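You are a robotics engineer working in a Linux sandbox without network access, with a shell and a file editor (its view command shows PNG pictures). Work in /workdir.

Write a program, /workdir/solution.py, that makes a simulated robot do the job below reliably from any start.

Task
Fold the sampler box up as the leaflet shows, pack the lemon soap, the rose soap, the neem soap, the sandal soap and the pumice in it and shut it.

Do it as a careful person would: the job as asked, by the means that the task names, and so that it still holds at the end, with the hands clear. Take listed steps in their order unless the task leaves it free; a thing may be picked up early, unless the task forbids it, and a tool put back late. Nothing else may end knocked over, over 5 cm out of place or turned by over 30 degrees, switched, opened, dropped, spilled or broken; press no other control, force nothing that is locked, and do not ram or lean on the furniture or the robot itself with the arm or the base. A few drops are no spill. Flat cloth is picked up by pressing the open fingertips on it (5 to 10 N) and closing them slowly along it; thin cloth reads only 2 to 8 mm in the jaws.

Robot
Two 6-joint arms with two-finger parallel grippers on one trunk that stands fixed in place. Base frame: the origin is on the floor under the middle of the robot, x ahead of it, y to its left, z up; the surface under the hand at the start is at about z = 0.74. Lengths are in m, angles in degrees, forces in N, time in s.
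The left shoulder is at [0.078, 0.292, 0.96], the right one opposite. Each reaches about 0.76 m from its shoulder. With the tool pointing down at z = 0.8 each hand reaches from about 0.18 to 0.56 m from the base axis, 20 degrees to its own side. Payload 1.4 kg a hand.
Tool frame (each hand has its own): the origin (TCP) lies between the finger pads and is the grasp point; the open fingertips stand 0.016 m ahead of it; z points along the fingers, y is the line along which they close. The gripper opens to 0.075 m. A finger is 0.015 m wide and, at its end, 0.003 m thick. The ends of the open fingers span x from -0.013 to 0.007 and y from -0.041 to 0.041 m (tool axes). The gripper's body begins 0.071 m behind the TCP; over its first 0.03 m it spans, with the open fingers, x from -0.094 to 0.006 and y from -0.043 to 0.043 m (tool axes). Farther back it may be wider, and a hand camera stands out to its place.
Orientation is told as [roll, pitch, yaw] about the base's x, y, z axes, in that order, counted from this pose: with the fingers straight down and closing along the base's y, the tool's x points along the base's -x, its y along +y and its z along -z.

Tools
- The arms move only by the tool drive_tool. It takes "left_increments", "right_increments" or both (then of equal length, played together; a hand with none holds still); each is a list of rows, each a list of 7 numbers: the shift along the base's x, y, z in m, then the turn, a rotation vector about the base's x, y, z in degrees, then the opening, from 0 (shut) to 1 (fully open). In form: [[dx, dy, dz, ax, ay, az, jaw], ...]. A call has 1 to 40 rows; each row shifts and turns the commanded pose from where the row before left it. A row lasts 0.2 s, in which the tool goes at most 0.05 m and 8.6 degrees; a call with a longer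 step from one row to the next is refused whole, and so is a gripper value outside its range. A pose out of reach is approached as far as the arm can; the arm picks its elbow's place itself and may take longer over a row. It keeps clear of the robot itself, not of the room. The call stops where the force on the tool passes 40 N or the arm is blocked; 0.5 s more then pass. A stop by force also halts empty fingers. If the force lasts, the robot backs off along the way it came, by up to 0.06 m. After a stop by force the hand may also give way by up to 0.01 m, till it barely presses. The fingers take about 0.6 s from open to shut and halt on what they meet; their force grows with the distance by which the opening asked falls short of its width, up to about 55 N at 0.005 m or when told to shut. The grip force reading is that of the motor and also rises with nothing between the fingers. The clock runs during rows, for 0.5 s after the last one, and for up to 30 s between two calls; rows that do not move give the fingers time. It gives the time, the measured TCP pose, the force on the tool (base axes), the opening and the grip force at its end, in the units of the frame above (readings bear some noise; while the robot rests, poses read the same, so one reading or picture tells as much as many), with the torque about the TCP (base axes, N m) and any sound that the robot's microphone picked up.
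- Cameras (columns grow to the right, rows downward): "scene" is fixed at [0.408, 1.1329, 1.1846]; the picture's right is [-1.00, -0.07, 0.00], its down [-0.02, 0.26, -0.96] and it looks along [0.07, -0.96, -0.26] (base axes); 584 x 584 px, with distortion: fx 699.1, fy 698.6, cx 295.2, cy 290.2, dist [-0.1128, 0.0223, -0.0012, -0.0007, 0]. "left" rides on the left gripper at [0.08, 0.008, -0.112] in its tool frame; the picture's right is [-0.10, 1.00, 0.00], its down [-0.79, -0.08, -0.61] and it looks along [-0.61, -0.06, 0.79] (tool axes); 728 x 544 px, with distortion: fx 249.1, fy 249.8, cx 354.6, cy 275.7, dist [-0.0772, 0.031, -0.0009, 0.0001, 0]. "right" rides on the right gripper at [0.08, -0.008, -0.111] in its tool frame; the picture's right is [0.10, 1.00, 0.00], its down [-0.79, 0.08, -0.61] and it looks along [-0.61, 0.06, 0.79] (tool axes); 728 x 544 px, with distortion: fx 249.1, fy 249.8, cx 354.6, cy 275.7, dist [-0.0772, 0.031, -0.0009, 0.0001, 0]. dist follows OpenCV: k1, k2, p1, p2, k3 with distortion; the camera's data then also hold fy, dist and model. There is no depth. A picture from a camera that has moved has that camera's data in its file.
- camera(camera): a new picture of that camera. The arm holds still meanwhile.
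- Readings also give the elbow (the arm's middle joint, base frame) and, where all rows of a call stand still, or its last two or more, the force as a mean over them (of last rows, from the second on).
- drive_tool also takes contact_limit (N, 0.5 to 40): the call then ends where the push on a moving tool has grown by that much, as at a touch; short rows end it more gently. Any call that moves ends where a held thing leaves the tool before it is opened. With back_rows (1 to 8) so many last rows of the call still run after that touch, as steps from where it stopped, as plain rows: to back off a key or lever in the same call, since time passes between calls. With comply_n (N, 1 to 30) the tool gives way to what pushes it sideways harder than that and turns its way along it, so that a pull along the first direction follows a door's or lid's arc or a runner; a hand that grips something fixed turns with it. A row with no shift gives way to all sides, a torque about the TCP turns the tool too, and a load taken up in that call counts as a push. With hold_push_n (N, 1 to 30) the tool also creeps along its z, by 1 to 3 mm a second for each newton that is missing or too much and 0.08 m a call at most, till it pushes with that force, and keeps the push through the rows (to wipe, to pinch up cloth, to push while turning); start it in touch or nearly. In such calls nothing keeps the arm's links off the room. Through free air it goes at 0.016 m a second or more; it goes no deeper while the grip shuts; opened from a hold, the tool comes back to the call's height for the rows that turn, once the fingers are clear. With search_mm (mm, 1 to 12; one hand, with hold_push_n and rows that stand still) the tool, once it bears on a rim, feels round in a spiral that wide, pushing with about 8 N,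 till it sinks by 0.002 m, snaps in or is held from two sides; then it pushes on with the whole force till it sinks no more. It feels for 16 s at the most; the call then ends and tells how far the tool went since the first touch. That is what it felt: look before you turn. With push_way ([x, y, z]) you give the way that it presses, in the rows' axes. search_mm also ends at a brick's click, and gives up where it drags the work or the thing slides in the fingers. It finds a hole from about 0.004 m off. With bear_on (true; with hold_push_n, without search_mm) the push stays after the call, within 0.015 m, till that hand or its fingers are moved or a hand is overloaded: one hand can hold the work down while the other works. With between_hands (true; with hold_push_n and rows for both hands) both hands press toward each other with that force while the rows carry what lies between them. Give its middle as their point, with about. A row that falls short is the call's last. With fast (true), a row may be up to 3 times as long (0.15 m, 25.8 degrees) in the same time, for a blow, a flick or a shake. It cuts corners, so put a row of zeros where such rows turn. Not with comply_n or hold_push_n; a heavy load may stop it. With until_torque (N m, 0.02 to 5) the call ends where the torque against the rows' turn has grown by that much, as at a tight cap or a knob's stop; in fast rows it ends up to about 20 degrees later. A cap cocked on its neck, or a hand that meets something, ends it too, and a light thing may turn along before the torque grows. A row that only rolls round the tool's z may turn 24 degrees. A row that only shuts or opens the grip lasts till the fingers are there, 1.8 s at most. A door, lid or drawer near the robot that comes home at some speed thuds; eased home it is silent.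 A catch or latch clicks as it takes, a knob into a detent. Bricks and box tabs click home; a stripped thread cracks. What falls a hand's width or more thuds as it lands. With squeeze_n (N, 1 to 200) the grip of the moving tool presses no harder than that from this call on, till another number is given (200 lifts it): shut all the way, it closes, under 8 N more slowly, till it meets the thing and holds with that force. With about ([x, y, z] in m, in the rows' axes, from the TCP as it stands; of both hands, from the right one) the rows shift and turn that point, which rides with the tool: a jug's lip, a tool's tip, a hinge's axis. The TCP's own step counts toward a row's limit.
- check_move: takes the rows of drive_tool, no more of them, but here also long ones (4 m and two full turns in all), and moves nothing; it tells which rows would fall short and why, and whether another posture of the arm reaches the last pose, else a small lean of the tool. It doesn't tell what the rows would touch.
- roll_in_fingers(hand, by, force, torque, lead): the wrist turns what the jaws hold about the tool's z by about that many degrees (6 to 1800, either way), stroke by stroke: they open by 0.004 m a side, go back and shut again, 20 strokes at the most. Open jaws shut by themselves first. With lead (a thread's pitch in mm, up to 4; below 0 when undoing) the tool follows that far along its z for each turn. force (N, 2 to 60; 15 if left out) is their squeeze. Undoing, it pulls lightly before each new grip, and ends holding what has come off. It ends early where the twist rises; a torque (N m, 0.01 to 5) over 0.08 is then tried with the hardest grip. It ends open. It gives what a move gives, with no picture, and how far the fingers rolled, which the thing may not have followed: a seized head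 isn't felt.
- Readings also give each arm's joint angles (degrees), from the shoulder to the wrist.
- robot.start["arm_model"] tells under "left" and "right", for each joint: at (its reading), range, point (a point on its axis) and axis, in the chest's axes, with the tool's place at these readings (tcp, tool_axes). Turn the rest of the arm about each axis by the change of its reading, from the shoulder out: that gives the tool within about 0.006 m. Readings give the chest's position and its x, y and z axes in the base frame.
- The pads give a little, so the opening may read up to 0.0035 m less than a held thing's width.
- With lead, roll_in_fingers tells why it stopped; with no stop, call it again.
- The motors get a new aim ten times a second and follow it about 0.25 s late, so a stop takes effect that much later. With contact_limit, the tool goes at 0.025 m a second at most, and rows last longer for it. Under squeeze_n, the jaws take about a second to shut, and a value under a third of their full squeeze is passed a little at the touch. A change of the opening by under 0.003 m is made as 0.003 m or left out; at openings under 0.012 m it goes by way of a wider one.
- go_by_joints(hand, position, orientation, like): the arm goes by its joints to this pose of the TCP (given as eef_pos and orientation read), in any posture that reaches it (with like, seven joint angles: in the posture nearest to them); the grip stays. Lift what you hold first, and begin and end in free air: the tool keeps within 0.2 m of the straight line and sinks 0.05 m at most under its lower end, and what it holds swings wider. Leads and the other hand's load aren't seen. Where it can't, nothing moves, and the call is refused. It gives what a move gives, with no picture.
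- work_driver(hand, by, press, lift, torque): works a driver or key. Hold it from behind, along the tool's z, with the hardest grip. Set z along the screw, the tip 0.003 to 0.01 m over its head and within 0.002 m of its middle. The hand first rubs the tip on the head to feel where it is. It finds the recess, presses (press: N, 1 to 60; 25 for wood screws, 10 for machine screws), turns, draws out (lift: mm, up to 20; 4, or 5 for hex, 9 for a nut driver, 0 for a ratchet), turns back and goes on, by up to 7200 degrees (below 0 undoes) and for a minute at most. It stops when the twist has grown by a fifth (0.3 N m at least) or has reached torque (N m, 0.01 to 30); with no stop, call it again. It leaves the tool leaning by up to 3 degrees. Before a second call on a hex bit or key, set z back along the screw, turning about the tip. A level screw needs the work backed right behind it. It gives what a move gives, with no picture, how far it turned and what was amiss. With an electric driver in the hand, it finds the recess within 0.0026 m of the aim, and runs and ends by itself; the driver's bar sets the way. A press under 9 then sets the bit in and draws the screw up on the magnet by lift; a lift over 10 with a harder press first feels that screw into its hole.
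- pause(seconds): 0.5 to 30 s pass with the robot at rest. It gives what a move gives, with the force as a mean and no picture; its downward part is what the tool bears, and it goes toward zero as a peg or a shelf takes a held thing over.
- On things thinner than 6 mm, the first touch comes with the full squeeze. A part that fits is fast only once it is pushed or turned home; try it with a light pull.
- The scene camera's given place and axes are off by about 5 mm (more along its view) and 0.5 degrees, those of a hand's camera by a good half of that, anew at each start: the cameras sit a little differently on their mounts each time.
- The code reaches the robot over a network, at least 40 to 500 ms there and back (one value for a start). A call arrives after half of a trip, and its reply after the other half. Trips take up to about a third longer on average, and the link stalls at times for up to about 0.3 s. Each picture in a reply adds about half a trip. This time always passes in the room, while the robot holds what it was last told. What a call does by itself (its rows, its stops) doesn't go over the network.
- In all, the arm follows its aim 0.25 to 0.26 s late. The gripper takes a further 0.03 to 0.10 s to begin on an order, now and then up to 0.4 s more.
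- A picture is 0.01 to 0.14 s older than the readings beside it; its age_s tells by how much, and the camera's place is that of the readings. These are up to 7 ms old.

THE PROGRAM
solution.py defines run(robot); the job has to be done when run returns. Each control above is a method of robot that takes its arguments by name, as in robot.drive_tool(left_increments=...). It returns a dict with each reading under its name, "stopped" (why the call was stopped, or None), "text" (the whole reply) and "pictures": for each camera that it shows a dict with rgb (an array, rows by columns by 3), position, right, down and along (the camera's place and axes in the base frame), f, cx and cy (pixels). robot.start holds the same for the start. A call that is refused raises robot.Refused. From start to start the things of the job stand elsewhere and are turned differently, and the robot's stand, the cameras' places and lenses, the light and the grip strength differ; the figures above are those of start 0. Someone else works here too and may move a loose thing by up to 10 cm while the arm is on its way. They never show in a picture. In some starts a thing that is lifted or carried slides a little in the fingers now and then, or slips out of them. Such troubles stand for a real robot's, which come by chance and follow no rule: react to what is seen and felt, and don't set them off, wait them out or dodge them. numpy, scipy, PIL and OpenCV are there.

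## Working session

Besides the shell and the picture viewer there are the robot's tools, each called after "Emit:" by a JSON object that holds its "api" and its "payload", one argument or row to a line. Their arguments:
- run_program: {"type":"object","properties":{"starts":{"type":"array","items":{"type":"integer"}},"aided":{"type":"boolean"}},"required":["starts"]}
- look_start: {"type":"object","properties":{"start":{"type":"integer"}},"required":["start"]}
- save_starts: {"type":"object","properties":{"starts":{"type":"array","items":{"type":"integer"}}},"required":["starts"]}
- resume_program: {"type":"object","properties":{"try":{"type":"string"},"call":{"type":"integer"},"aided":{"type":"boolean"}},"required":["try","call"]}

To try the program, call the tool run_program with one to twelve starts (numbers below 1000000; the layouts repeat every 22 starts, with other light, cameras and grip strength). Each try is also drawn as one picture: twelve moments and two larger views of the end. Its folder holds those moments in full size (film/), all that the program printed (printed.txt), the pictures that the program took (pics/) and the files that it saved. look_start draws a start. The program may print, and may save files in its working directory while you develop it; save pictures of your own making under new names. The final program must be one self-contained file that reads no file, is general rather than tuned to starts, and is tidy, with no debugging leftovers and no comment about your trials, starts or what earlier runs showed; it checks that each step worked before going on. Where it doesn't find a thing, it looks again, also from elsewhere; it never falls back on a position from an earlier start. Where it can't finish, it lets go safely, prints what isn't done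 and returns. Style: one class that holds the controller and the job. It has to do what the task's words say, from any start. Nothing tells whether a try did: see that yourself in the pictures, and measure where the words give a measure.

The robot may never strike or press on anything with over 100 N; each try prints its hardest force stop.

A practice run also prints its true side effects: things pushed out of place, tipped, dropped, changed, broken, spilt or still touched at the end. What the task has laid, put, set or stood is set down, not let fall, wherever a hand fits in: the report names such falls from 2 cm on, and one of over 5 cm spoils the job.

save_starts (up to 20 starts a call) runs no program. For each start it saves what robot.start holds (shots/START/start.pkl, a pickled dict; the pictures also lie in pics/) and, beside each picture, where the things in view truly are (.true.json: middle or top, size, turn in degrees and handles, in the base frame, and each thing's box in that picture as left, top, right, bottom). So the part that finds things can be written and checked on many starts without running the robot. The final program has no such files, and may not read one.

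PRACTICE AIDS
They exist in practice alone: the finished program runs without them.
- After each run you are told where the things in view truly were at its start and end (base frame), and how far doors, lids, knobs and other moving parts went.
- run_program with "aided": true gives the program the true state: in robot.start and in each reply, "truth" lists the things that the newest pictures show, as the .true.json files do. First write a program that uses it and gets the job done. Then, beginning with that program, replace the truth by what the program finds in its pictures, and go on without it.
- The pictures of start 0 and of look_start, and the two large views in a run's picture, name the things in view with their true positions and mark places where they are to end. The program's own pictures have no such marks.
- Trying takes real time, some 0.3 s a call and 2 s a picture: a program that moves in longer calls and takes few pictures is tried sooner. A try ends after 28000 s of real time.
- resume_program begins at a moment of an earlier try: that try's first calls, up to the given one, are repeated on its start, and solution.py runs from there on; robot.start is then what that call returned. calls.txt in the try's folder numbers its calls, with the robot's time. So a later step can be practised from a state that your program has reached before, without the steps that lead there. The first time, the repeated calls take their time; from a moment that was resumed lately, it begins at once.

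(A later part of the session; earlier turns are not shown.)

```bash
cd /workdir && cat prog/f_tray.py prog/g_lid.py
```

```text
    # ------------------------------------------------------------ the tray

    def hold_down(self, s, v):
        """Presses the base to the table with a shut hand. Gives its goal as a function of the side force to bear."""
        way = Way(vec(0, v, 2), sideways(s, 30), 0, vec(4, 0, 16))
        self.park(-s)
        self.approach(s, shifted(way, z=80))
        self.move({s: [shifted(way, z=18), shifted(way, z=1)]})
        spot = self.aim(s, way)

        def brace(force=0, down=20):
            return self.pushing(s, spot, (0, force, -down), way.point)

        self.move({s: [brace(-2 * s)]}, step=6)
        self.doubt(1.5, 1)
        return brace

    def unhold(self, s, brace):
        self.move({s: [brace(down=0)]}, step=10)
        self.rise(s, 85)

    def raise_side(self, s):
        """Pries a side wall up by its edge, folds it far over and lets it spring back to upright."""
        def at(v, z, lean=0, inward=0, up=0):
            return Way(vec(0, s * v, z), upright(s * lean), 0, vec(-2, -s * 2.5, 16), (0, -s * inward, up))

        def edge(a, lean, inward=0, up=0, below=0, r=49):
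            c, n = cs(a)
            return at(81.5 + r * c + 1.5 * n, 1.5 + r * n - 1.5 * c - below, lean, inward, up)

        def face(a, force=0):
            return edge(a, 20, force * cs(a)[1], force * cs(a)[0], r=38)

        brace, start = self.hold_down(-s, -s * 25), self.angle('side', s)
        self.approach(s, at(142, 35 + 49 * cs(start)[1]))
        self.expect(('side', s), 90, 32)
        for end in SIDES:
            self.expect(('ear', s, end), -25, 14)
        if start < 6:
            self.move({s: [at(136, 20), at(136, 5)]})
            self.move({s: [at(134, -1)]}, step=4)
            self.move({s: [at(130.5, 0, 0, 3, -2), at(130.5, 0, 0, 11, -3)], -s: [brace(), brace(9 * s)]}, step=4)
            self.move({s: [edge(8, -3, 11, 2), edge(15, -6, 11, 2), edge(22, -9, 11, 1), edge(28, -12, 11)]}, step=3)
            slipped = s * self.tip(s)[1] < 112
            self.move({s: [at(138, 16)], -s: [brace()]}, step=10)
            if slipped:
                raise RuntimeError('the finger slid off the edge')
        self.move({s: [at(138, 1.5 + 30 * cs(max(0, start - 8))[1], 10)]}, step=10)
        if start < 40:
            lift = [edge(7, 10, 3, 0, 5)] + [edge(a, 10, 8, 1, 5) for a in (10, 20, 30, 40)]
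            self.move({s: lift[max(0, int(start / 10) - 1):], -s: [brace(), brace(6 * s)]}, step=4)
        over = [(50, 10, 6, 0, 5), (60, 10, 5, 0, 6), (75, 10, 4, 0, 8), (85, 15, 4, 0, 11)]
        over = [edge(*row) for row in over if row[0] > start - 12] + [face(a, 4) for a in (100, 112, 124, 136)]
        self.move({s: over, -s: [brace(3 * s)]}, step=6)
        self.move({s: [face(a, 8) for a in (144, 152, 161)]}, step=3)
        self.pause(8)
        self.move({s: [face(a) for a in (140, 120, 100, 80, 60)] + [at(115, 75, 10)], -s: [brace()]}, step=15)
        self.unhold(-s, brace)
        self.inspect(s)

    def fold_ear(self, s, end):
        """Sweeps an ear round with one finger, then folds it far over between the fingers and lets it spring back."""
        def sweep(a, jaw, z, r, lean=0, twist=0, force=1.5):
            c, n = cs(a)
            along, outward = vec(end * c, -s * n, 0), vec(end * n, s * c, 0)
            R = upright(s * lean, 0, s * twist * (end < 0))
            finger = finger_points(jaw, [-s]) @ R.T
            height = z - finger[0, 2]
            touch = foremost(finger[finger[:, 2] + height < 50], -outward)
            place = vec(end * 61, s * 81.5, 0) + r * along + 1.5 * outward - touch
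            return Way(vec(*place[:2], height), R, jaw, TIP, -force * outward)

        def fork(deep, jaw, force=0):
            return Way(vec(end * (front - deep), s * (82 - jaw / 2), 33), upright(), jaw, TIP, (-end * force, 0, 0))

        front = 78 if end < 0 else 66
        brace, start = self.hold_down(-s, -s * 45), self.angle('ear', s, end)
        rows = [(a, 0, 14, 45, 25, 50, f) for a, f in ((-60, 0), (-45, 0.3), (-30, 0.5), (-15, 0.7), (0, 1), (15, 1.5),
                                                       (30, 1.5))]
        rows += [(45, 0, 20, 42, 20, 50), (60, 20, 30, 40, 10, 35), (75, 52, 33, 40, 0, 15, 2),
                 (90, 58, 33, 40, 0, 0, 2.5), (105, 56, 33, 40, 0, 0, 2.5), (118, 48, 33, 40, 0, 0, 2.5)]
        path = [sweep(*row) for row in rows[max(0, sum(row[0] < min(start, 95) - 14 for row in rows) - 1):]]
        self.approach(s, shifted(path[0], 0, s * 10, 72 - path[0].place[2]))
        self.expect(('ear', s, end), 90, 45)
        self.expect(('side', s), 90, 5)
        self.move({s: [shifted(path[0])]})
        self.move({s: path}, step=7)
        self.move({s: [fork(26, 33.6, 3), fork(30, 28.7, 3)]}, step=5)
        deep = front - end * self.tip(s, TIP)[0]
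        self.move({s: [fork(30, 4 + 0.53 * np.clip(deep, 20, 42), 3)]}, step=5)
        self.pause(6)
        self.move({s: [fork(28, 28), fork(20, 38), fork(14, 50)]}, step=12)
        self.rise(s, 45)
        self.unhold(-s, brace)
        self.inspect(s)

    def grip_side(self, s, u, pitch):
        """Pinches a side wall. Gives the hand's goal as a function of how far it tips the tray over its front edge."""
        way = Way(vec(u, s * 81.5, 23), upright(0, pitch), 34)
        self.park(-s)
        self.approach(s, shifted(way, z=62))
        self.move({s: [way]})
        self.pinch(s, way)
        spot, edge = self.aim(s, way), self.origin + self.axes @ FRONT_EDGE

        def tipping(a, force=(0, 0, 0)):
            R = turn(-a * self.axes[:, 1])
            return self.pushing(s, Goal(edge + R @ (spot.p - edge), R @ spot.R, 0), force)

        return tipping

    def pinch(self, s, way):
        self.move({s: [way._replace(jaw=0)]}, squeeze_n=200)
        if not 1.2 < self.width(s) < 6:
            raise RuntimeError('the fingers missed the card')

    def unpinch(self, s):
        """Opens the fingers where they are and draws them back."""
        goal = Goal(*self.read_pose(s), 32)
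        self.move({s: [goal, goal, goal._replace(p=goal.p - 55 * goal.R[:, 2])]}, squeeze_n=200)

    def crease_front(self):
        """Tips the tray over the front crease, so that the front wall comes back with it and stands off the table."""
        s = self.far
        tipping = self.grip_side(s, *FRONT_GRIP)
        self.expect('front', 24, 12)
        self.move({s: [tipping(a, (0, 0, -5)) for a in range(5, 51, 5)]}, step=8)
        self.pause(4)
        self.move({s: [tipping(a, (0, 0, -3)) for a in range(45, -1, -5)] + [tipping(0, (0, 0, -10))]}, step=8)
        self.unpinch(s)
        self.doubt(8, 3, 1.5)
        self.inspect(-s)

    def lock_front(self):
        """Raises the front wall, rolls its top and the inner wall over the ears and presses the tabs home."""
        s = -self.far

        def outside(a, b, c, r):
            ways = [vec(-cs(t)[0], 0, cs(t)[1]) for t in (a, a + b, a + b + c, a + b + c - 90)]
            return vec(-64.5, s * 42, 1.5) + vec(49.1, 6.6, r, 1.5) @ ways, -ways[3]

        def finger(place, jaw=0, push=None, pitch=0):
            return Way(place, sideways(s, 23, pitch), jaw, vec(3, s * jaw / 2, 16), push)

        def lifting(a, force=2.5):
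            place, inward = outside(a, 0, 0, 45.8)
            place = np.maximum(place - (4.7, 0, 13), (-999, -999, 2))
            return finger(place, 0, force * inward, -np.clip((a - 30) / 2, 0, 10))

        def rolling(b, c, jaw=None, pitch=0, force=4):
            place, inward = outside(90, b, c, 33)
            jaw = place[0] + 68 if jaw is None else jaw
            return finger(place - 2.5 * EX * (b + c < 85), jaw, force * inward, pitch)

        def jaws(u, z, jaw, down=0):
            return Way(vec(u, s * 42, z), sideways(s, 23), jaw, vec(3, 0, 16), (0, 0, -down))

        tipping = self.grip_side(-s, *HOLD_GRIP)
        self.move({-s: [tipping(0, (0, 0, -15))]}, step=8)
        self.doubt(2, 1)
        start = min(self.angle('front'), 55)
        self.approach(s, shifted(lifting(start - 8), -8, 0, 110 - lifting(start - 8).place[2]))
        for fold, angle in (('front', 90), ('top', 80), ('inner', 99)):
            self.expect(fold, angle, 25)
        self.move({s: [lifting(start - 8, 0)]})
        self.move({s: [lifting(a) for a in (*np.linspace(start, 60, 4), 70, 80)] + [rolling(0, 0, 0, -20, 3)]}, step=6)
        self.move({s: [rolling(15, 5, 0, -20), rolling(30, 10, 0, -20), rolling(45, 15, 10, -15),
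                       rolling(55, 20, 25, -5), rolling(65, 25, 32)]}, step=5)
        self.move({s: [finger(vec(-26, s * 42, 52), 32, (0, 0, -15)), finger(vec(-26, s * 42, 55), 42, (0, 0, -4), 5),
                       rolling(80, 30, force=5), rolling(85, 40, force=5), rolling(85, 55, force=0),
                       jaws(-54, 20, 31), jaws(-54, 11, 31)]}, step=4)
        for squeeze in (15, 30, 200):
            self.move({s: [jaws(-58, 11, 0)]}, squeeze_n=squeeze)
        self.move({s: [jaws(-60, 10, 0, 15)]}, step=2)
        for squeeze, z in ((20, 10), (12, 9), (8, 8), (5, 7)):
            self.move({s: [jaws(-60, z, 0, 15)]}, squeeze_n=squeeze)
            if self.clicks >= 2:
                break
        self.move({s: [jaws(-60, 9, 0), jaws(-60, 9, 30), jaws(-60, 90, 30)]}, squeeze_n=200)
        self.unpinch(-s)
        self.doubt(5, 2)
        self.inspect(s)

    # ------------------------------------------------------------ the lid

    def lid(self):
        """The lid's crease and axes, in the box's axes, as they are estimated."""
        k = FOLDS.index('lid')
        R, origin = [a[k] for a in panel_frames(self.state)]
        return self.axes.T @ (origin + R @ PANELS[k].crease - self.origin), self.axes.T @ R

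    def expect_lid(self, back, lid, sigma, tipped=0):
        """The tray and the lid have been put this way."""
        self.state[:3] = self.origin + self.axes @ (FRONT_EDGE - Ry(-tipped) @ FRONT_EDGE)
        self.doubt(4, 2, 1.5)
        self.state[2], self.state[4] = (FRONT_EDGE - Ry(-tipped) @ FRONT_EDGE)[2], -tipped
        self.expect('back', back, sigma)
        self.expect('lid', lid, sigma)

    def take_lid(self, s):
        """Tips the tray so that this hand can pinch the lid, and stands the lid upright."""
        back, lid = self.angle('back'), self.angle('lid')
        by_flap = self.angle('wing', s) > 15
        tipped = np.clip(90 - back - lid, 0, 45) if by_flap or back + lid < 45 else 0
        tipping = self.grip_side(-s, *TIP_GRIP)
        self.move({-s: [tipping(a, (0, 0, -1)) for a in np.linspace(0, tipped, 5)]})
        self.expect_lid(back, lid, 3, tipped)

        def grip(frame, jaw=0, out=0, **more):
            if by_flap:
                return flap_grip(s, frame, self.angle('flap'), jaw, out)
            return wing_grip(s, frame, 0, jaw, out - 32, 52, 55, **more)

        self.approach(s, grip(self.lid(), 60, 85, upright_by=20, under=10))
        self.move({s: [grip(self.lid(), 60, upright_by=20, under=10)]})
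        back, lid, tipped = self.angle('back'), self.angle('lid'), -self.state[4]
        self.expect('back', 50, 20)
        self.expect('lid', 20, 10)
        if back < 20:
            self.move({s: [grip(lid_frame(back + 10, lid, tipped), 25, upright_by=10)]})
        self.pinch(s, grip(lid_frame(max(back, 20), lid, tipped)))
        self.move({s: [grip(lid_frame(b, lid, tipped)) for b in np.linspace(max(back, 20), 48, 4)]}, step=12)
        self.unpinch(-s)
        self.travel(-s, Way(vec(-20, -s * 200, 150), sideways(-s, 45, -10), 45))
        self.move({s: [grip(lid_frame(48 + 42 * t, lid, tipped * (1 - t))) for t in np.linspace(0, 1, 6)]})
        self.move({s: [grip(lid_frame(90, a)) for a in np.linspace(lid, 32, 4)]})
        self.pause(3)
        self.move({s: [grip(lid_frame(80, 32)), grip(lid_frame(62, 28))]}, step=15)
        self.expect_lid(59, 30, 3)

    def fold_wing(self, s):
        """Turns a wing in between the fingers, then presses it flat to the lid and lets it spring back to upright."""
        start = self.angle('wing', s)
        if start < 45:
            self.approach(s, wing_grip(s, self.lid(), start, 45, 60))
            frame = self.lid()
            self.expect(('wing', s), 60, 25)
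            self.move({s: [wing_grip(s, frame, start, 45)]})
            self.pinch(s, wing_grip(s, frame, start))
            self.move({s: [wing_grip(s, frame, a) for a in np.linspace(start, 105, 9)]})
            self.pause(3)
            self.move({s: [wing_grip(s, frame, 85), wing_grip(s, frame, 62)]}, swing=4)
            self.move({s: [wing_grip(s, frame, *row) for row in ((62, 30), (62, 30), (62, 30, 45), (30, 30, 70))]})
            self.expect_lid(self.angle('back'), self.angle('lid'), 3)

        def finger(v, n, jaw, force=(0, 0)):
            R = Ry(90) @ sideways(s, 60)
            return on(frame, Way(vec(62, s * v, n), R, jaw, vec(-5, np.sign(R[2, 1]) * jaw / 2, 16),
                                 vec(0, s * force[0], force[1])))

        def face(a, jaw=55, force=0, over=0):
            c, n = cs(a)
            return finger(77 + 28 * c + 1.5 * n, 28 * n + (over - 1.5) * c, jaw, (-force * n, force * c))

        frame = self.lid()
        self.approach(s, finger(135, 22, 55))
        frame = self.lid()
        self.expect(('wing', s), 101, 20)
        self.move({s: [finger(99, 22, 55)]})
        self.move({s: [face(62, 55, 2, 6), face(75, 55, 2, 8), face(90, 55, 2), face(105, 55, 3), face(120, 50, 3),
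                       finger(55, 22, 42, (-3, 0)), finger(46, 20, 36, (-2, 0))]}, step=6)
        self.move({s: [finger(46, 14, 22), finger(46, 4, 0)]}, step=4, squeeze_n=200)
        self.pause(4)
        self.move({s: [finger(48, 14, 19), finger(50, 20, 35), face(125, 45)]}, step=4)
        self.move({s: [face(a, 50) for a in (115, 105, 95, 85)]}, step=3)
        self.move({s: [finger(100, 28, 55), finger(140, 28, 55)]})
        self.expect_lid(self.angle('back'), self.angle('lid'), 3)
        self.look(s)

    def hand_over(self, s):
        """This hand takes the lid by its flap, and the other lets go."""
        self.approach(s, flap_grip(s, self.lid(), 0, 40, 65))
        frame = self.lid()
        self.move({s: [flap_grip(s, frame, 0, 40)]})
        self.pinch(s, flap_grip(s, frame))
        self.move({-s: [wing_grip(-s, frame, 0, jaw, out, 52, 55) for jaw, out in ((30, -32), (30, -32), (30, 55))]})
        self.expect_lid(self.angle('back'), self.angle('lid'), 3)

    def fold_flap(self, s):
        """Turns the flap in between the fingers while the other hand backs the lid, and lets the lid lean back."""
        def frame(t):
            return lid_frame(back + (38 - back) * t, lid + (22 - lid) * t)

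        def backing(t, force=0, up=25, v=55, off=1.5):
            R = Ry(90) @ sideways(-s, 60)
            return on(frame(t), Way(vec(up, -s * v, -off), R, 55, vec(-5, -np.sign(R[2, 1]) * 27.5, 16), force * EZ))

        back, lid, start = self.angle('back'), self.angle('lid'), self.angle('flap')
        self.travel(-s, backing(0, 0, 45, 135, 8))
        self.move({-s: [backing(0, 0, 40, 110, 8), backing(0, off=8)]})
        self.expect('flap', 57, 20)
        steps = np.linspace(0, 1, 9)[1:]
        self.move({s: [flap_grip(s, frame(t), start + (104 - start) * t) for t in steps],
                   -s: [backing(t, 1.2) for t in steps]})
        self.pause(3)
        self.move({s: [flap_grip(s, frame(1), 85), flap_grip(s, frame(1), 64)], -s: [backing(1)]}, swing=4)
        self.move({s: [flap_grip(s, frame(1), 64, 30, out) for out in (0, 0, 60)]})
        self.move({-s: [backing(1, off=8), backing(1, 0, 55, 135, 8)]})
        self.expect_lid(38, 20, 6)

    def fold_lid(self):
        """Stands the back wall up, then folds the wings and the flap in; one hand holds the lid all the while."""
        near, far = -self.far, self.far
        if self.wing_in(near):
            self.take_lid(near)
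        else:
            self.take_lid(far)
            self.repeat(lambda: self.wing_in(near), lambda: self.fold_wing(near))
            self.hand_over(near)
        self.repeat(lambda: self.wing_in(far), lambda: self.fold_wing(far))
        self.fold_flap(near)
        self.inspect(far)

    def shut_lid(self):
        """One hand brings the lid over by its flap and steers that inside; the other holds the lid, then the box."""
        s, tips = self.far, finger_points(0, length=0)

        def pushing(R, place, normal, force, off):
            lead = foremost(tips @ R.T, normal) * (1, 0, 1)
            return Way(place - (1.5 + off) * normal - lead, R, 0, TIP, force * normal)

        def on_flap(back, lid, flap, force=0, off=0):
            crease, L = lid_frame(back, lid)
            F = L @ Ry(-flap)
            return pushing(sideways(s, 45, -12), crease + L @ (119.2, s * 12, 0) + 28 * F[:, 0], F[:, 2], force, off)

        def on_lid(lid, force=0, off=0):
            crease, L = lid_frame(89, lid)
            return pushing(sideways(-s, 48, -3), crease + L @ (42, -s * 42, 0), L[:, 2], force, off)

        def fork(lid, flap, inward=0, down=0, up=0, front=None):
            crease, L = lid_frame(89, lid)
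            rear = crease + L @ (78, 0, -1.5)
            front = crease + L @ (119.2 * EX + Ry(-flap) @ (27, 0, -1.5)) if front is None else vec(front, 0, 55)
            span = rear - front
            R = sideways(s, 45, -math.degrees(math.atan2(span[2], span[0])))
            return Way((front + rear) / 2 + (0, s * 20, up), R, min(75, np.linalg.norm(span)), vec(4, 0, 16),
                       (inward, 0, -down))

        def stop(u, z=38, force=0):
            return Way(vec(u, s * 20, z), sideways(-s, 35, 3), 0, TIP, (-force, 0, 0))

        self.park(-s)
        back, lid, flap = self.angle('back'), self.angle('lid'), self.angle('flap')
        self.approach(s, shifted(on_flap(back, lid, flap, off=12), 0, s * 100, 20))
        back, lid, flap = self.angle('back'), self.angle('lid'), self.angle('flap')
        self.move({s: [on_flap(back, lid, flap, off=10)]})
        self.move({s: [on_flap(back + (89 - back) * t, lid + (47 - lid) * t, flap + 9 * min(1, 3 * t),
                               1.1 * min(1, 3 * t)) for t in np.linspace(0, 1, 9)]}, step=12)
        self.expect_lid(90, 45, 3)
        self.approach(-s, shifted(on_lid(46, off=12), 20, -s * 100, 20))
        self.move({-s: [on_lid(46, off=12), on_lid(47, 0.5)]}, step=20)
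        self.servo({-s: [on_lid(54, 2.3), on_lid(61, 2.4)]}, step=8)
        self.move({s: [on_flap(89, 47, 65, off=10), fork(63, 56, up=30)]})
        self.expect_lid(90, 59, 3)
        self.look(s)
        self.move({s: [fork(63, 56, up=8)]})
        self.move({s: [fork(63, 56, -0.5, 1)]}, step=4)
        self.move({-s: [on_lid(61, off=12), stop(100, 85), stop(88)]})
        self.move({-s: [stop(72, force=0.5)]}, step=6)
        self.expect('lid', 88, 18)
        self.expect('back', 88, 10)
        self.expect('flap', 85, 15)
        self.servo({s: [fork(63, 68, 0.2, 1), fork(64, 80, 1, 1), fork(64, 92, 2, 1), fork(65, 105, 3.2, 1)],
                    -s: [stop(71, force=force) for force in (0.8, 1.4, 2.3, 3.3)]}, step=4)
        self.move({s: [fork(69, 105, 3.2, 1.5), fork(73, 103, 3.2, 1.5), fork(78, 0, 3.2, 3, front=-54)],
                   -s: [stop(71, force=3.3)]}, step=3)
        self.move({s: [fork(80, 0, 1.5, 3.5, front=-58), fork(82, 0, 0, 3.5, front=-63)],
                   -s: [stop(71, force=1.5)]}, step=1.5)
        self.move({s: [fork(86, 0, 0, 3, front=-69), fork(90, 0, 0, 4, front=-73)]}, step=3)
        self.pause(4)
        self.move({-s: [stop(74), stop(90)]}, step=5)
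        self.move({s: [fork(90, 0, front=-74), fork(90, 0, up=15, front=-74)]}, step=3)
        self.rise(s, 70)
        self.rise(-s, 90)
        self.doubt(5, 3)
        self.inspect(s)
```

```bash
cd /workdir && cat dev/dry.py dev/off.py; cat dev/mk.sh; ls runs | tail -5; ls /tmp/*.py
```

```text
"""offline rehearsal of the real program: reach and clearances. usage: dry.py x0 y0 [heading]"""
exec(open('/workdir/dev/off.py').read())
def reading(P, J):
    r = {'text': '', 'stopped': None}
    for s in SIDES:
        r[HAND[s] + '_eef_pos'] = (P[s][0] + TABLE) / 1000; r[HAND[s] + '_orientation'] = Rotation.from_matrix(P[s][1] @ DOWN).as_euler('xyz', degrees=True); r[HAND[s] + '_gripper_width'] = max(J[s], 3) / 1000
    return r
class DryRobot:
    def __init__(r):
        r.P = {s: (vec(300, s * 200, 220), DOWN) for s in SIDES}; r.J = {s: 75 for s in SIDES}; r.start = reading(r.P, r.J); r.stats = {}; r.t = 0; r.low = []
    def pause(r, seconds): r.t += seconds; return reading(r.P, r.J)
    def drive_tool(r, left_increments=None, right_increments=None, **k):
        rows = {s: v for s, v in ((1, left_increments), (-1, right_increments)) if v}; f = sys._getframe(1); names = []
        while f: names.append((f.f_code.co_name, f.f_lineno, ','.join(str(f.f_locals[k]) for k in ('s', 'end') if k in f.f_locals and f.f_code.co_name in OPS))); f = f.f_back
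        free = any(n == 'travel' for n, *_ in names); op = next((a for a in names if a[0] in OPS), ('?', 0, '')); S = r.stats.setdefault(op[0] + (f' {op[2]} {op[1] - OPS.get(op[0], 0)}' if FINE else ''), {})
        def worst(key, v, tag=''):
            if v < S.get(key, (1e9,))[0]: S[key] = (v, f"{op[1] - OPS.get(op[0], 0)}{'t' * free}{tag}")
        for i in range(len(next(iter(rows.values())))):
            r.t += 0.2
            for s in rows: w = np.array(rows[s][i]); r.P[s] = (r.P[s][0] + w[:3] * 1000, turn(w[3:6]) @ r.P[s][1]); r.J[s] = w[6] * 75
            A = {}
            for s in SIDES:
                q, m = inverse(s, *r.P[s]); A[s] = arm_solids(s, q, *r.P[s], r.J[s])
                if s in rows:
                    worst('reach', m, HAND[s][0] + 'J%d' % (1 + np.minimum(q - JOINT_LOW, JOINT_HIGH - q).argmin())); worst('beam', clearance(A[s], [BEAM], 60), HAND[s][0]); p = np.vstack(A[s][10:]); worst('low', p[:, 2].min(), HAND[s][0])
                    p = np.vstack(A[s]); r.low += list(p[p[:, 2] < 45])
                    if free: worst('box', clearance(A[s], box_solids(r.B.state), 30), HAND[s][0])
            g = clearance(A[1], A[-1], 70); worst('arms', g, pair(A[1], A[-1]) if g < min(60, S.get('arms', (60,))[0]) else '')
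        r.t += 0.6; return reading(r.P, r.J)
OPS = {n: getattr(BoxFolder, n).__code__.co_firstlineno for n in 'raise_side fold_ear crease_front lock_front take_lid fold_wing hand_over fold_flap shut_lid inspect'.split()}
class Dry(BoxFolder):
    def look(self, s): self.spread = np.minimum(self.spread, 1); return True
    def pushing(self, s, goal, force, point=PAD): return super().pushing(s, goal, force if PUSH else None, point)
    def pinch(self, s, way): self.move({s: [way._replace(jaw=0)]})
    def move(self, paths, **k):
        self.last = {**getattr(self, 'last', {}), **{s: p[-1] for s, p in paths.items()}}; super().move(paths, **k)
    def tip(self, s, point=PAD): w = self.last[s]; return w.place + w.axes @ (point - w.point)
FINE = os.environ.get('FINE'); PUSH = os.environ.get('PUSH', '0') == '1'
PARTS = ['f'] * 10 + ['body', 'motor', 'boom', 'cam', 'J5', 'link', 'fore']
def pair(A, B): g, a, b = min((gap(x, y), a, b) for x, a in zip(A, PARTS) for y, b in zip(B, PARTS)); return f':{a}/{b}'
def rehearse(x, y, h=0, far=None, only=None):
    R = DryRobot(); B = R.B = Dry(R); B.state[[0, 1, 5]] = x, y, h; B.reframe(); B.far = far or (1 if y < 0 else -1)
    def go(f, *a):
        try: f(*a)
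        except RuntimeError as e: R.stats.setdefault(f.__name__, {})['ERR'] = (0, str(e))
    def put(**k):
        for n, v in k.items(): B.state[5 + AB.index(n)] = v
    if only in (None, 'tray'):
        for s in SIDES: go(B.raise_side, s)
        for s in SIDES:
            for e in SIDES: go(B.fold_ear, s, e)
    put(sl=90, sr=90, fl=90, fr=90, bl=90, br=90)
    if only in (None, 'front'): go(B.crease_front); go(B.lock_front)
    put(F=90, T=80, I=99)
    if only in (None, 'lid'): go(B.fold_lid)
    put(B=38, L=20, P=56, wl=101, wr=101)
    if only in (None, 'shut'): go(B.shut_lid)
    return R
def report(R):
    for op, S in R.stats.items():
        t = '  '.join(f'{k} {v:.0f}@{w}' for k, (v, w) in S.items() if v < dict(reach=8, beam=30, low=40, arms=45, box=10, ERR=1)[k])
        if t: print(f'  {op:18s}', t)
if __name__ == '__main__':
    for a in sys.argv[1:]:
        t0 = time.time(); a = a.split(','); R = rehearse(*map(float, a[:3]), only=a[3] if len(a) > 3 else None); print(a, 'robot %.0f s, cpu %.0f s' % (R.t, time.time() - t0)); report(R)
"""offline helpers for the real program"""
import pickle, glob, json, time, os, sys, copy
exec(''.join(open(f).read() for f in sorted(glob.glob('/workdir/prog/[a-y]_*.py'))))
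np.set_printoptions(precision=1, suppress=True, linewidth=220)
TN = {'front wall': 'front', 'wall top': 'top', 'inner wall': 'inner', 'back wall': 'back', 'lid': 'lid', 'lid flap': 'flap'}
for _s in SIDES: TN.update({f'{HAND[_s]} side': ('side', _s), f'{HAND[_s]} front ear': ('ear', _s, -1), f'{HAND[_s]} back ear': ('ear', _s, 1), f'{HAND[_s]} lid wing': ('wing', _s)})
AB = ['', 'F', 'T', 'I', 'B', 'L', 'P', 'sl', 'fl', 'bl', 'wl', 'sr', 'fr', 'br', 'wr']
def rundir(n, start='*'): return sorted(glob.glob('/workdir/runs/*'))[-1] if n == 'last' else glob.glob(f'/workdir/runs/{int(n):03d}_start{start}')[0]
def png_for(d, meta):
    for f in glob.glob(d + '/pics/*.json'):
        j = json.load(open(f))
        if np.allclose(j.get('position', 9), meta['position'], atol=2e-4) and abs(j.get('age_s', 0) - meta.get('age_s', 0)) < 1e-6: return f[:-5] + '.png'
class Fake:
    def __init__(s, read): s.start = read
    def camera(s, camera): return {'pictures': {camera: s.pic}}
def overlay(B, view, rgb, k=2, state=None):
    a = B.aimed(view); im = cv2.resize(np.ascontiguousarray(rgb[..., ::-1]), None, fx=k, fy=k, interpolation=cv2.INTER_CUBIC)
    m = cv2.resize(np.isfinite(view.screen).astype(np.uint8), None, fx=k, fy=k); cv2.drawContours(im, cv2.findContours(m, cv2.RETR_LIST, 1)[0], -1, (120, 60, 0), 1)
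    e = seen_edges(a, B.state if state is None else state, np.ones(len(EDGES.panel), bool))
    for p, o in zip(e.pixel, e.outline): cv2.circle(im, tuple(np.round(((p + 0.5) * k - 0.5) * 16).astype(int)), 20, (0, 0, 255) if o else (0, 255, 0), -1, cv2.LINE_AA, 4)
    return im
def sheet(ims, c=2, f='/workdir/v/a.png'):
    h, w = max(i.shape[0] for i in ims), max(i.shape[1] for i in ims); ims = [np.pad(i, ((0, h - i.shape[0]), (0, w - i.shape[1]), (0, 0))) for i in ims]
    while len(ims) % c: ims.append(ims[0] * 0)
    cv2.imwrite(f, np.vstack([np.hstack(ims[i:i + c]) for i in range(0, len(ims), c)]))
cd /workdir; cat dev/base.py dev/kin.py dev/flat.py dev/tips.py dev/cal.py dev/geo.py dev/box.py dev/ops.py dev/lid.py dev/$1.py > solution.py
066_start20
067_start20
068_start20
069_start20
070_start20
/tmp/a.py
/tmp/art.py
/tmp/b.py
/tmp/c.py
/tmp/d.py
/tmp/e.py
/tmp/feas.py
/tmp/hopt.py
/tmp/keep.py
/tmp/lay.py
/tmp/maps.py
/tmp/p1.py
/tmp/p2.py
/tmp/p3.py
/tmp/p4.py
/tmp/patch.py
/tmp/t.py
/tmp/top.py
/tmp/w.py
```

```bash
cd /workdir && python3 /tmp/lay.py; cat /tmp/lay.py; sed -n '/def pack/,/^def [a-z_]*(/p' dev/lid.py | head -70; cat dev/e18.py; cat /tmp/top.py | head -40
```

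```text
 0 box 430,-1,1 | lem 334,197,-33 ros 461,-211,80 nee 627,235,-40 san 368,-192,29 pum 493,192,-55
 1 box 415,-55,12 | lem 317,212,87 ros 315,-247,68 nee 500,223,-72 san 311,-318,17 pum 428,207,-22
 2 box 464,-68,174 | lem 292,175,-82 ros 388,-307,58 nee 218,152,-48 san 287,-242,72 pum 385,175,57
 3 box 401,-44,0 | lem 463,152,-16 ros 420,-282,-24 nee 366,163,86 san 687,-238,-54 pum 628,173,82
 4 box 455,81,-8 | lem 325,270,-35 ros 357,-201,89 nee 517,283,54 san 569,-116,49 pum 610,264,-76
 5 box 314,-45,5 | lem 500,256,-23 ros 330,-234,-56 nee 275,206,-58 san 568,-260,-25 pum 380,165,-73
 6 box 381,-91,-15 | lem 229,129,70 ros 247,-261,-13 nee 298,153,-61 san 389,-365,-83 pum 493,126,-88
 7 box 395,-22,-13 | lem 366,201,80 ros 594,-285,-19 nee 275,199,-76 san 308,-264,64 pum 590,183,79
 8 box 450,46,25 | lem 341,297,88 ros 458,-200,-68 nee 516,280,-5 san 363,-239,-76 pum 412,248,-24
 9 box 461,59,-5 | lem 531,232,36 ros 309,-189,-83 nee 312,237,-50 san 453,-141,-3 pum 403,251,19
10 box 379,16,-13 | lem 287,250,61 ros 273,-173,22 nee 361,209,-17 san 453,-177,-15 pum 465,211,48
11 box 367,-115,-175 | lem 282,71,-44 ros 293,-310,9 nee 266,172,-41 san 220,-306,-10 pum 379,141,29
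12 box 403,-18,-12 | lem 341,193,-80 ros 663,-262,-9 nee 545,215,34 san 393,-246,-83 pum 464,200,-48
13 box 439,144,5 | lem 320,323,29 ros 293,-192,52 nee 453,348,55 san 485,-145,-81 pum 592,326,-49
14 box 453,-155,-10 | lem 709,11,-33 ros 427,-352,37 nee 569,17,-59 san 524,-386,-33 pum 384,109,50
15 box 322,-90,8 | lem 262,107,-75 ros 557,-259,24 nee 210,196,-2 san 425,-266,31 pum 537,97,-12
16 box 447,-135,13 | lem 535,78,6 ros 383,-357,-8 nee 418,91,-72 san 592,-308,39 pum 297,46,86
17 box 432,33,-17 | lem 433,296,15 ros 403,-143,-82 nee 347,272,-60 san 543,-215,-87 pum 630,264,-3
18 box 294,-65,-16 | lem 540,86,-39 ros 567,-248,-70 nee 333,188,-40 san 249,-272,41 pum 524,184,78
19 box 396,35,-14 | lem 503,334,13 ros 383,-178,-13 nee 607,293,36 san 485,-220,-87 pum 376,251,-40
20 box 349,-86,-1 | lem 315,197,10 ros 394,-285,-3 nee 589,128,51 san 283,-295,-59 pum 360,101,13
21 box 466,-124,-31 | lem 419,82,40 ros 522,-410,44 nee 542,71,70 san 424,-340,-32 pum 620,54,37
exec(open('/workdir/dev/off.py').read())
L=pickle.load(open('/workdir/dev/layouts.pkl','rb'))
for k in range(22):
    t=L[k]; b=t['sampler box']; o=np.array(b['centre'][:2])*1000; h=wrap(b['yaw']+90)
    s=f"{k:2d} box {o[0]:.0f},{o[1]:.0f},{h:.0f} |"
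    for n in SOAPS:
        if n in t:
            c=np.array(t[n]['centre'][:2])*1000; s+=f" {n[:3]} {c[0]:.0f},{c[1]:.0f},{wrap(t[n]['yaw'],180):.0f}"
    print(s)
    def pack(self, name, h, k, p, slot):
        self.cam('scene') if name not in self.truth else None
        t = self.truth[name]; W = 52 if k else 34; up = np.array([0, 0, 0.1])
        P, R = max((self.grasp(h, t['centre'], t['yaw'] + 90 * k + a, p) for a in (0, 180)), key=lambda g: ik(h, *self.C[h].read(*g))[1])
        self.wgo(h, P + up, R, W + 18, True); self.wgo(h, P + up * 0.15, R, W + 18); self.wgo(h, P, R, W + 18, step=0.008); self.wgo(h, P, R, 0, squeeze_n=15); w = self.r[h + '_gripper_width']
        self.wgo(h, P + up, R, 0); self.wgo(h, np.array([min(P[0], self.pb[0] + 0.02), P[1] + 0.04 * SG[h] * (P[0] > self.pb[0] + 0.05), P[2] + 0.1]), R, 0) if P[0] > self.pb[0] + 0.05 else None; self.frame(); c = self.pb + self.Rb @ [slot[0] / 1000, slot[1] / 1000, 0]
        P, R = self.grasp(h, c, np.degrees(np.arctan2(self.Rb[1, 0], self.Rb[0, 0])), p, 0.7545)
        self.wgo(h, P + up * 0.8, R, 0, True); self.wgo(h, P + up * 0.1, R, 0, step=0.02); self.wgo(h, P, R, 0, step=0.005); self.wgo(h, P, R, W + 4); self.wgo(h, P + up, R, W + 4, step=0.02)
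        t = self.truth[name]; print(f'#{self.n}', name, w, np.round(self.Rb.T @ (np.array(t['centre']) - self.pb) * 1000), t['yaw'], self.angles())
    def tuck_wings(self, b0, l0, tilt=58):
        off = np.array([-0.008, 0, 0.016]); self.frame()
        def W(s, b, l, g, f=0, gap=0, fn=0, pitch=0, d=22, s0=78):
            o, L = lidT(b, l); T = L @ Rx(s * g); nn = T @ [0, 0, 1]
            return (o + L @ [s0, s * 77, 0] + T @ [0, s * d, -1.5 - gap], side_ori(s, tilt, pitch), 0, off, list(f * np.array([0, -s, 0]) + fn * L[:, 2]))
        both = lambda *a, **k: {NAME[s]: [W(s, *a, **k)] for s in (1, -1)}
        for s in (1, -1): a = W(s, b0, l0, 58, pitch=-5); self.home(NAME[s], a[0] + [0, s * 40, 10], a[1], 0)
        self.mv(both(b0, l0, 58, gap=6, pitch=-5)); self.mv(both(b0 + 3, l0 + 3, 75, 1.5, pitch=-5), step=0.005); self.mv(both(b0 + 8, l0 + 6, 98, 3.5, pitch=-8), step=0.005)
        for b, l, fn, pitch in ((58, 42, 0.3, -12), (74, 45, 0.6, -18), (83, 52, 0.9, -22), (88, 62, 1.2, -25)): self.mv(both(b, l, 98, 3.5, fn=fn, pitch=pitch), step=0.008)
        self.cam('scene'); self.mv(both(88, 62, 90, gap=3, pitch=-25), step=0.004); self.mv(both(88, 62, 90, gap=45, pitch=-25)); self.pause(2); self.seenlid()
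    def tuck_flap(self, s):
        h, g = NAME[s], NAME[-s]; self.frame(); b, l0 = self.ang('back wall'), self.ang('lid'); off = np.array([0.004, 0, 0.016]); u = 66 + 49 * cs(b)[0] * 0.7
        S = lambda u, z, f=0: ([u, 0, z], R0, 0.9, off, [-f, 0, 0])
        self.home(g, [u + 25, -s * 100, 130], R0, 0.9); self.mv({g: [S(u + 14, 110), S(u + 14, 32), S(u + 1, 32)]})
        def F(l, gam, f=0, r=27, gap=0, ft=0):
            o, L = lidT(b, l); T = L @ Ry(-gam); nn = T[:, 2]
            return (o + L @ [119.2, s * 15, 0] + T @ [r, 0, -4 - gap], side_ori(s, 45, -12), 0, TIP0, list(f * nn + ft * T[:, 0]))
        a = F(l0, 58, gap=14); self.home(h, a[0] + [0, s * 60, 30], a[1], 0); self.mv({h: [a]}); self.cam(g)
        for l, gam, f, ft in ((l0, 68, 1, 0), (l0 + 1, 82, 2.2, 0), (max(l0 + 2, 62), 100, 3.8, 0), (70, 102, 4, 1.2), (76, 100, 4, 1.5)):
            self.mv({h: [F(l, gam, f, ft=ft)], g: [S(u, 32, f)]}, step=0.004)
        self.cam('scene'); self.mv({h: [F(76, 100, gap=12)], g: [S(u, 32)]}, step=0.004); a = F(76, 100, gap=12); self.mv({h: [(a[0] + [0, s * 130, 40],) + a[1:]]})
        self.mv({g: [S(u + 12, 32), S(u + 12, 100), S(-30, 100)]}); self.cam('scene'); P = lambda z, f=0: ([-35, 0, z], R0, 0.9, TIP0, [0, 0, -f])
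        self.mv({g: [P(82), P(60, 4), P(53, 10)]}, step=0.005); print(self.sounds()); self.mv({g: [P(56), P(120)]}, step=0.01); self.pause(5); self.terse = 0; self.seenlid()

    def press(self, s, F, ws=(17,), al=60, s0=66, r=29):
        h = NAME[s]; o, L = F; R = Ry(90) @ side_ori(s, al)
        def W(v, n, w, f=(0, 0)): return (o + L @ [s0, s * v, n], L @ R, w / 75, np.array([-0.008, np.sign(R[2, 1]) * w / 2000, 0.016]), list(L @ [0, s * f[0], f[1]]))
        def A(g, w, f=2.3, dn=0, dv=0):
            c, n = cs(g); return W(77 + r * c + 1.5 * n - dv, r * n - 1.5 * c + dn, w, (-f * n, f * c))
        self.mv({h: [W(125, 23, 52), W(101, 23, 52)]}, False)
        for i, w in enumerate(ws):
            self.mv({h: [A(60, 52, 0.5, 1), A(66, 52, 1.2, 5, 2), A(78, 52, 1.8, 5, 4), A(90, 50, 2.2, 1, 6)]}, step=0.005)
            self.mv({h: [A(105, 42, 2.3, 0, 6), A(120, 32, 2.3, 0, 5), A(135, 25, 1.5, 0, 3), W(77 + r * cs(152)[0] - 2, w - 1.5, w)]}, step=0.004); self.pause(6); print('   w', self.r[h + '_gripper_width'])
            self.mv({h: [A(135, 25, 1, 0, 2), A(120, 32, 1, 0, 2)]}, step=0.003); self.mv({h: [A(105, 40, 0.5, 0, 1), A(90, 46, 0), A(75, 52, 0), W(100, 27, 52)]}, step=0.002)
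    def towing(self, s, F):
        self.mv({NAME[s]: [lidW(s, F, 20), lidW(s, F, 20), wingW(s, F, 0, 20)]}, False); self.mv({NAME[s]: [wingW(s, F)]})
    def unfork(self, s, F, al=60, s0=64):
        o, L = F; self.mv({NAME[s]: [(o + L @ [s0, s * 140, 0], L @ Ry(90) @ side_ori(s, al), 55 / 75, TIPC)]})
    def flapgrip(self, s, F):
        h = NAME[s]; a = flapW(s, F, 0, 40, 65); self.home(h, a[0], a[1], a[2]); self.mv({h: [flapW(s, F, 0, 40)]}, False); self.mv({h: [flapW(s, F)]})
    def flapturn(self, s, b0=62, l0=28, top=104):
        h, g = NAME[s], NAME[-s]; ts = np.linspace(0, 1, 9)[1:]; Ft = lambda t: lidT(b0 + (38 - b0) * t, l0 + (22 - l0) * t); R = Ry(90) @ side_ori(-s, 60)
        def S(t, f=1.2): o, L = Ft(t); return (o + L @ [25, -s * 55, -1.5], L @ R, 55 / 75, np.array([-0.005, -np.sign(R[2, 1]) * 55 / 2000, 0.016]), list(f * L[:, 2]))
        o, L = Ft(0); self.mv({g: [(o + L @ [40, -s * 110, -8],) + S(0, 0)[1:], (o + L @ [25, -s * 55, -8],) + S(0, 0)[1:]]})
        self.mv({h: [flapW(s, Ft(t), top * t) for t in ts], g: [S(t) for t in ts]}); self.pause(3); F = Ft(1)
        self.mv({h: [flapW(s, F, 85), flapW(s, F, 64)], g: [S(1, 0)]}, turn=4); self.mv({h: [flapW(s, F, 64, 30), flapW(s, F, 64, 30), flapW(s, F, 64, 30, 55), flapW(s, F, 30, 30, 70)]})
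        o, L = F; self.mv({g: [(o + L @ [25, -s * 55, -8],) + S(1, 0)[1:], (o + L @ [55, -s * 130, -8],) + S(1, 0)[1:]]})
    def close(self, s):
        h, g = NAME[s], NAME[-s]; self.frame(); b0, l0, g0 = self.ang('back wall'), self.ang('lid'), self.ang('lid flap')
        def F(b, l, gam, f=0, pitch=0, r=26, gap=0, tilt=35):
            o, L = lidT(b, l); T = L @ Ry(-gam); nn = T[:, 2]; R = side_ori(s, tilt, pitch); P = np.vstack([finger_pts(1, 0), finger_pts(-1, 0)]); P = P[P[:, 2] > -1] @ R.T
            return (o + L @ [119.2, 0, 0] + T @ [r, 0, -1.5 - gap - (P @ nn).max()], R, 0, TIP0, list(f * nn))
        a = F(b0, l0, g0, gap=10, pitch=-10); self.home(h, a[0] + [0, s * 110, 20], a[1], 0); self.mv({h: [a]})
        for k in ((55, 32, g0 + 3, 0.5, -10), (72, 40, g0 + 8, 0.9, -10), (78, 55, g0 + 12, 1.1, -10)): self.mv({h: [F(*k)]}, step=0.008)
        S = lambda u, z=38, f=0: ([u, 0, z], side_ori(-s, 30, 3), 0, TIP0, [-f, 0, 0]); self.frame()
        self.home(g, [100, -s * 130, 90], S(0)[1], 0); self.mv({g: [S(95, 70), S(84)]}, False); self.cam('scene')
        for k, u, f in (((86, 58, 74, 1.3, -12), 73, 0.8), ((88, 61, 88, 2.4, -15), 71, 2), ((89, 64, 102, 3.4, -15), 70.5, 3.2), ((89, 71, 103, 3.4, -18), 70.5, 3.2), ((89, 77, 101, 3.2, -20), 70.5, 3)):
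            self.mv({h: [F(*k)], g: [S(u, f=f)]}, step=0.004)
        self.cam('scene'); P = lambda u, z, f=0: ([u, 0, z], side_ori(s, 30, -10), 0, TIP0, [0, 0, -f])
        self.mv({h: [F(89, 77, 101, 0, -20, gap=10)], g: [S(70.5, f=1)]}, step=0.004); self.mv({h: [P(-70, 100), P(-38, 100)]}); self.mv({h: [P(-38, 80), P(-42, 56, 3), P(-42, 54, 8)]}, step=0.005); print(self.sounds())
        self.mv({h: [P(-42, 58), P(-42, 110)], g: [S(76), S(90)]}, step=0.01); self.mv({h: [([-42, s * 200, 130], P(0, 0)[1], 0, TIP0)], g: [([90, -s * 200, 130], S(0)[1], 0, TIP0)]}); self.pause(5); self.terse = 0; self.seenlid()
def run(robot):
    D = Ops(robot, (30, 46)); off = np.array([0.004, 0, 0.016]); D.H = lambda: ([0, -45, 2], side_ori(-1), 0, off, None)
    D.ear(1, 1); D.park(1); D.unhold(-1); D.park(-1); D.hold(1, 0, 45); D.ear(-1, -1); D.ear(-1, 1); D.park(-1); D.unhold(1); D.cam('scene')
    D.pinch(1, u=5, pitch=5, a=90); G = D.G
    D.mv({'left': [G(d=(55, 0, 1))]}, step=0.01)
    D.mv({'left': [G(-a, -64.5, (0, 0, -6), d=(55 + a * 0.6, 0, 0)) for a in range(5, 56, 5)]}, step=0.008)
    D.pause(5)
    D.mv({'left': [G(-a, -64.5, (0, 0, -3), d=(55 + a * 0.6, 0, 0)) for a in range(50, -1, -5)] + [G(f=(0, 0, -15), d=(55, 0, 0))]}, step=0.008)
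    if D.truth['sampler box']['tilt'] < 5: D.front(-1, D.ang('front wall'))
exec(open('/workdir/dev/off.py').read())
L=pickle.load(open('/workdir/dev/layouts.pkl','rb'))
ims=[]
for k in range(22):
    st=pickle.load(open(f'/workdir/shots/{k}/start.pkl','rb')); pic=st['pictures']['scene']; v=make_view(pic)
    xs,ys=np.arange(820,100,-2.6),np.arange(430,-560,-2.6); g=np.stack(np.broadcast_arrays(xs[:,None],ys,0),2)
    im=np.dstack([from_above(v,pic['rgb'][...,c].astype(np.float32),g)[0] for c in (2,1,0)]).astype(np.uint8).copy()
    P=lambda x,y:(int((430-y)/2.6),int((820-x)/2.6))
    for x in range(200,801,100): cv2.line(im,P(x,430),P(x,410),(0,0,255),1)
    for y in range(-500,401,100): cv2.line(im,P(120,y),P(140,y),(0,0,255),2 if y==0 else 1)
    cv2.putText(im,str(k),(5,20),0,0.7,(0,255,255),2); ims.append(im)
sheet(ims,5)
```

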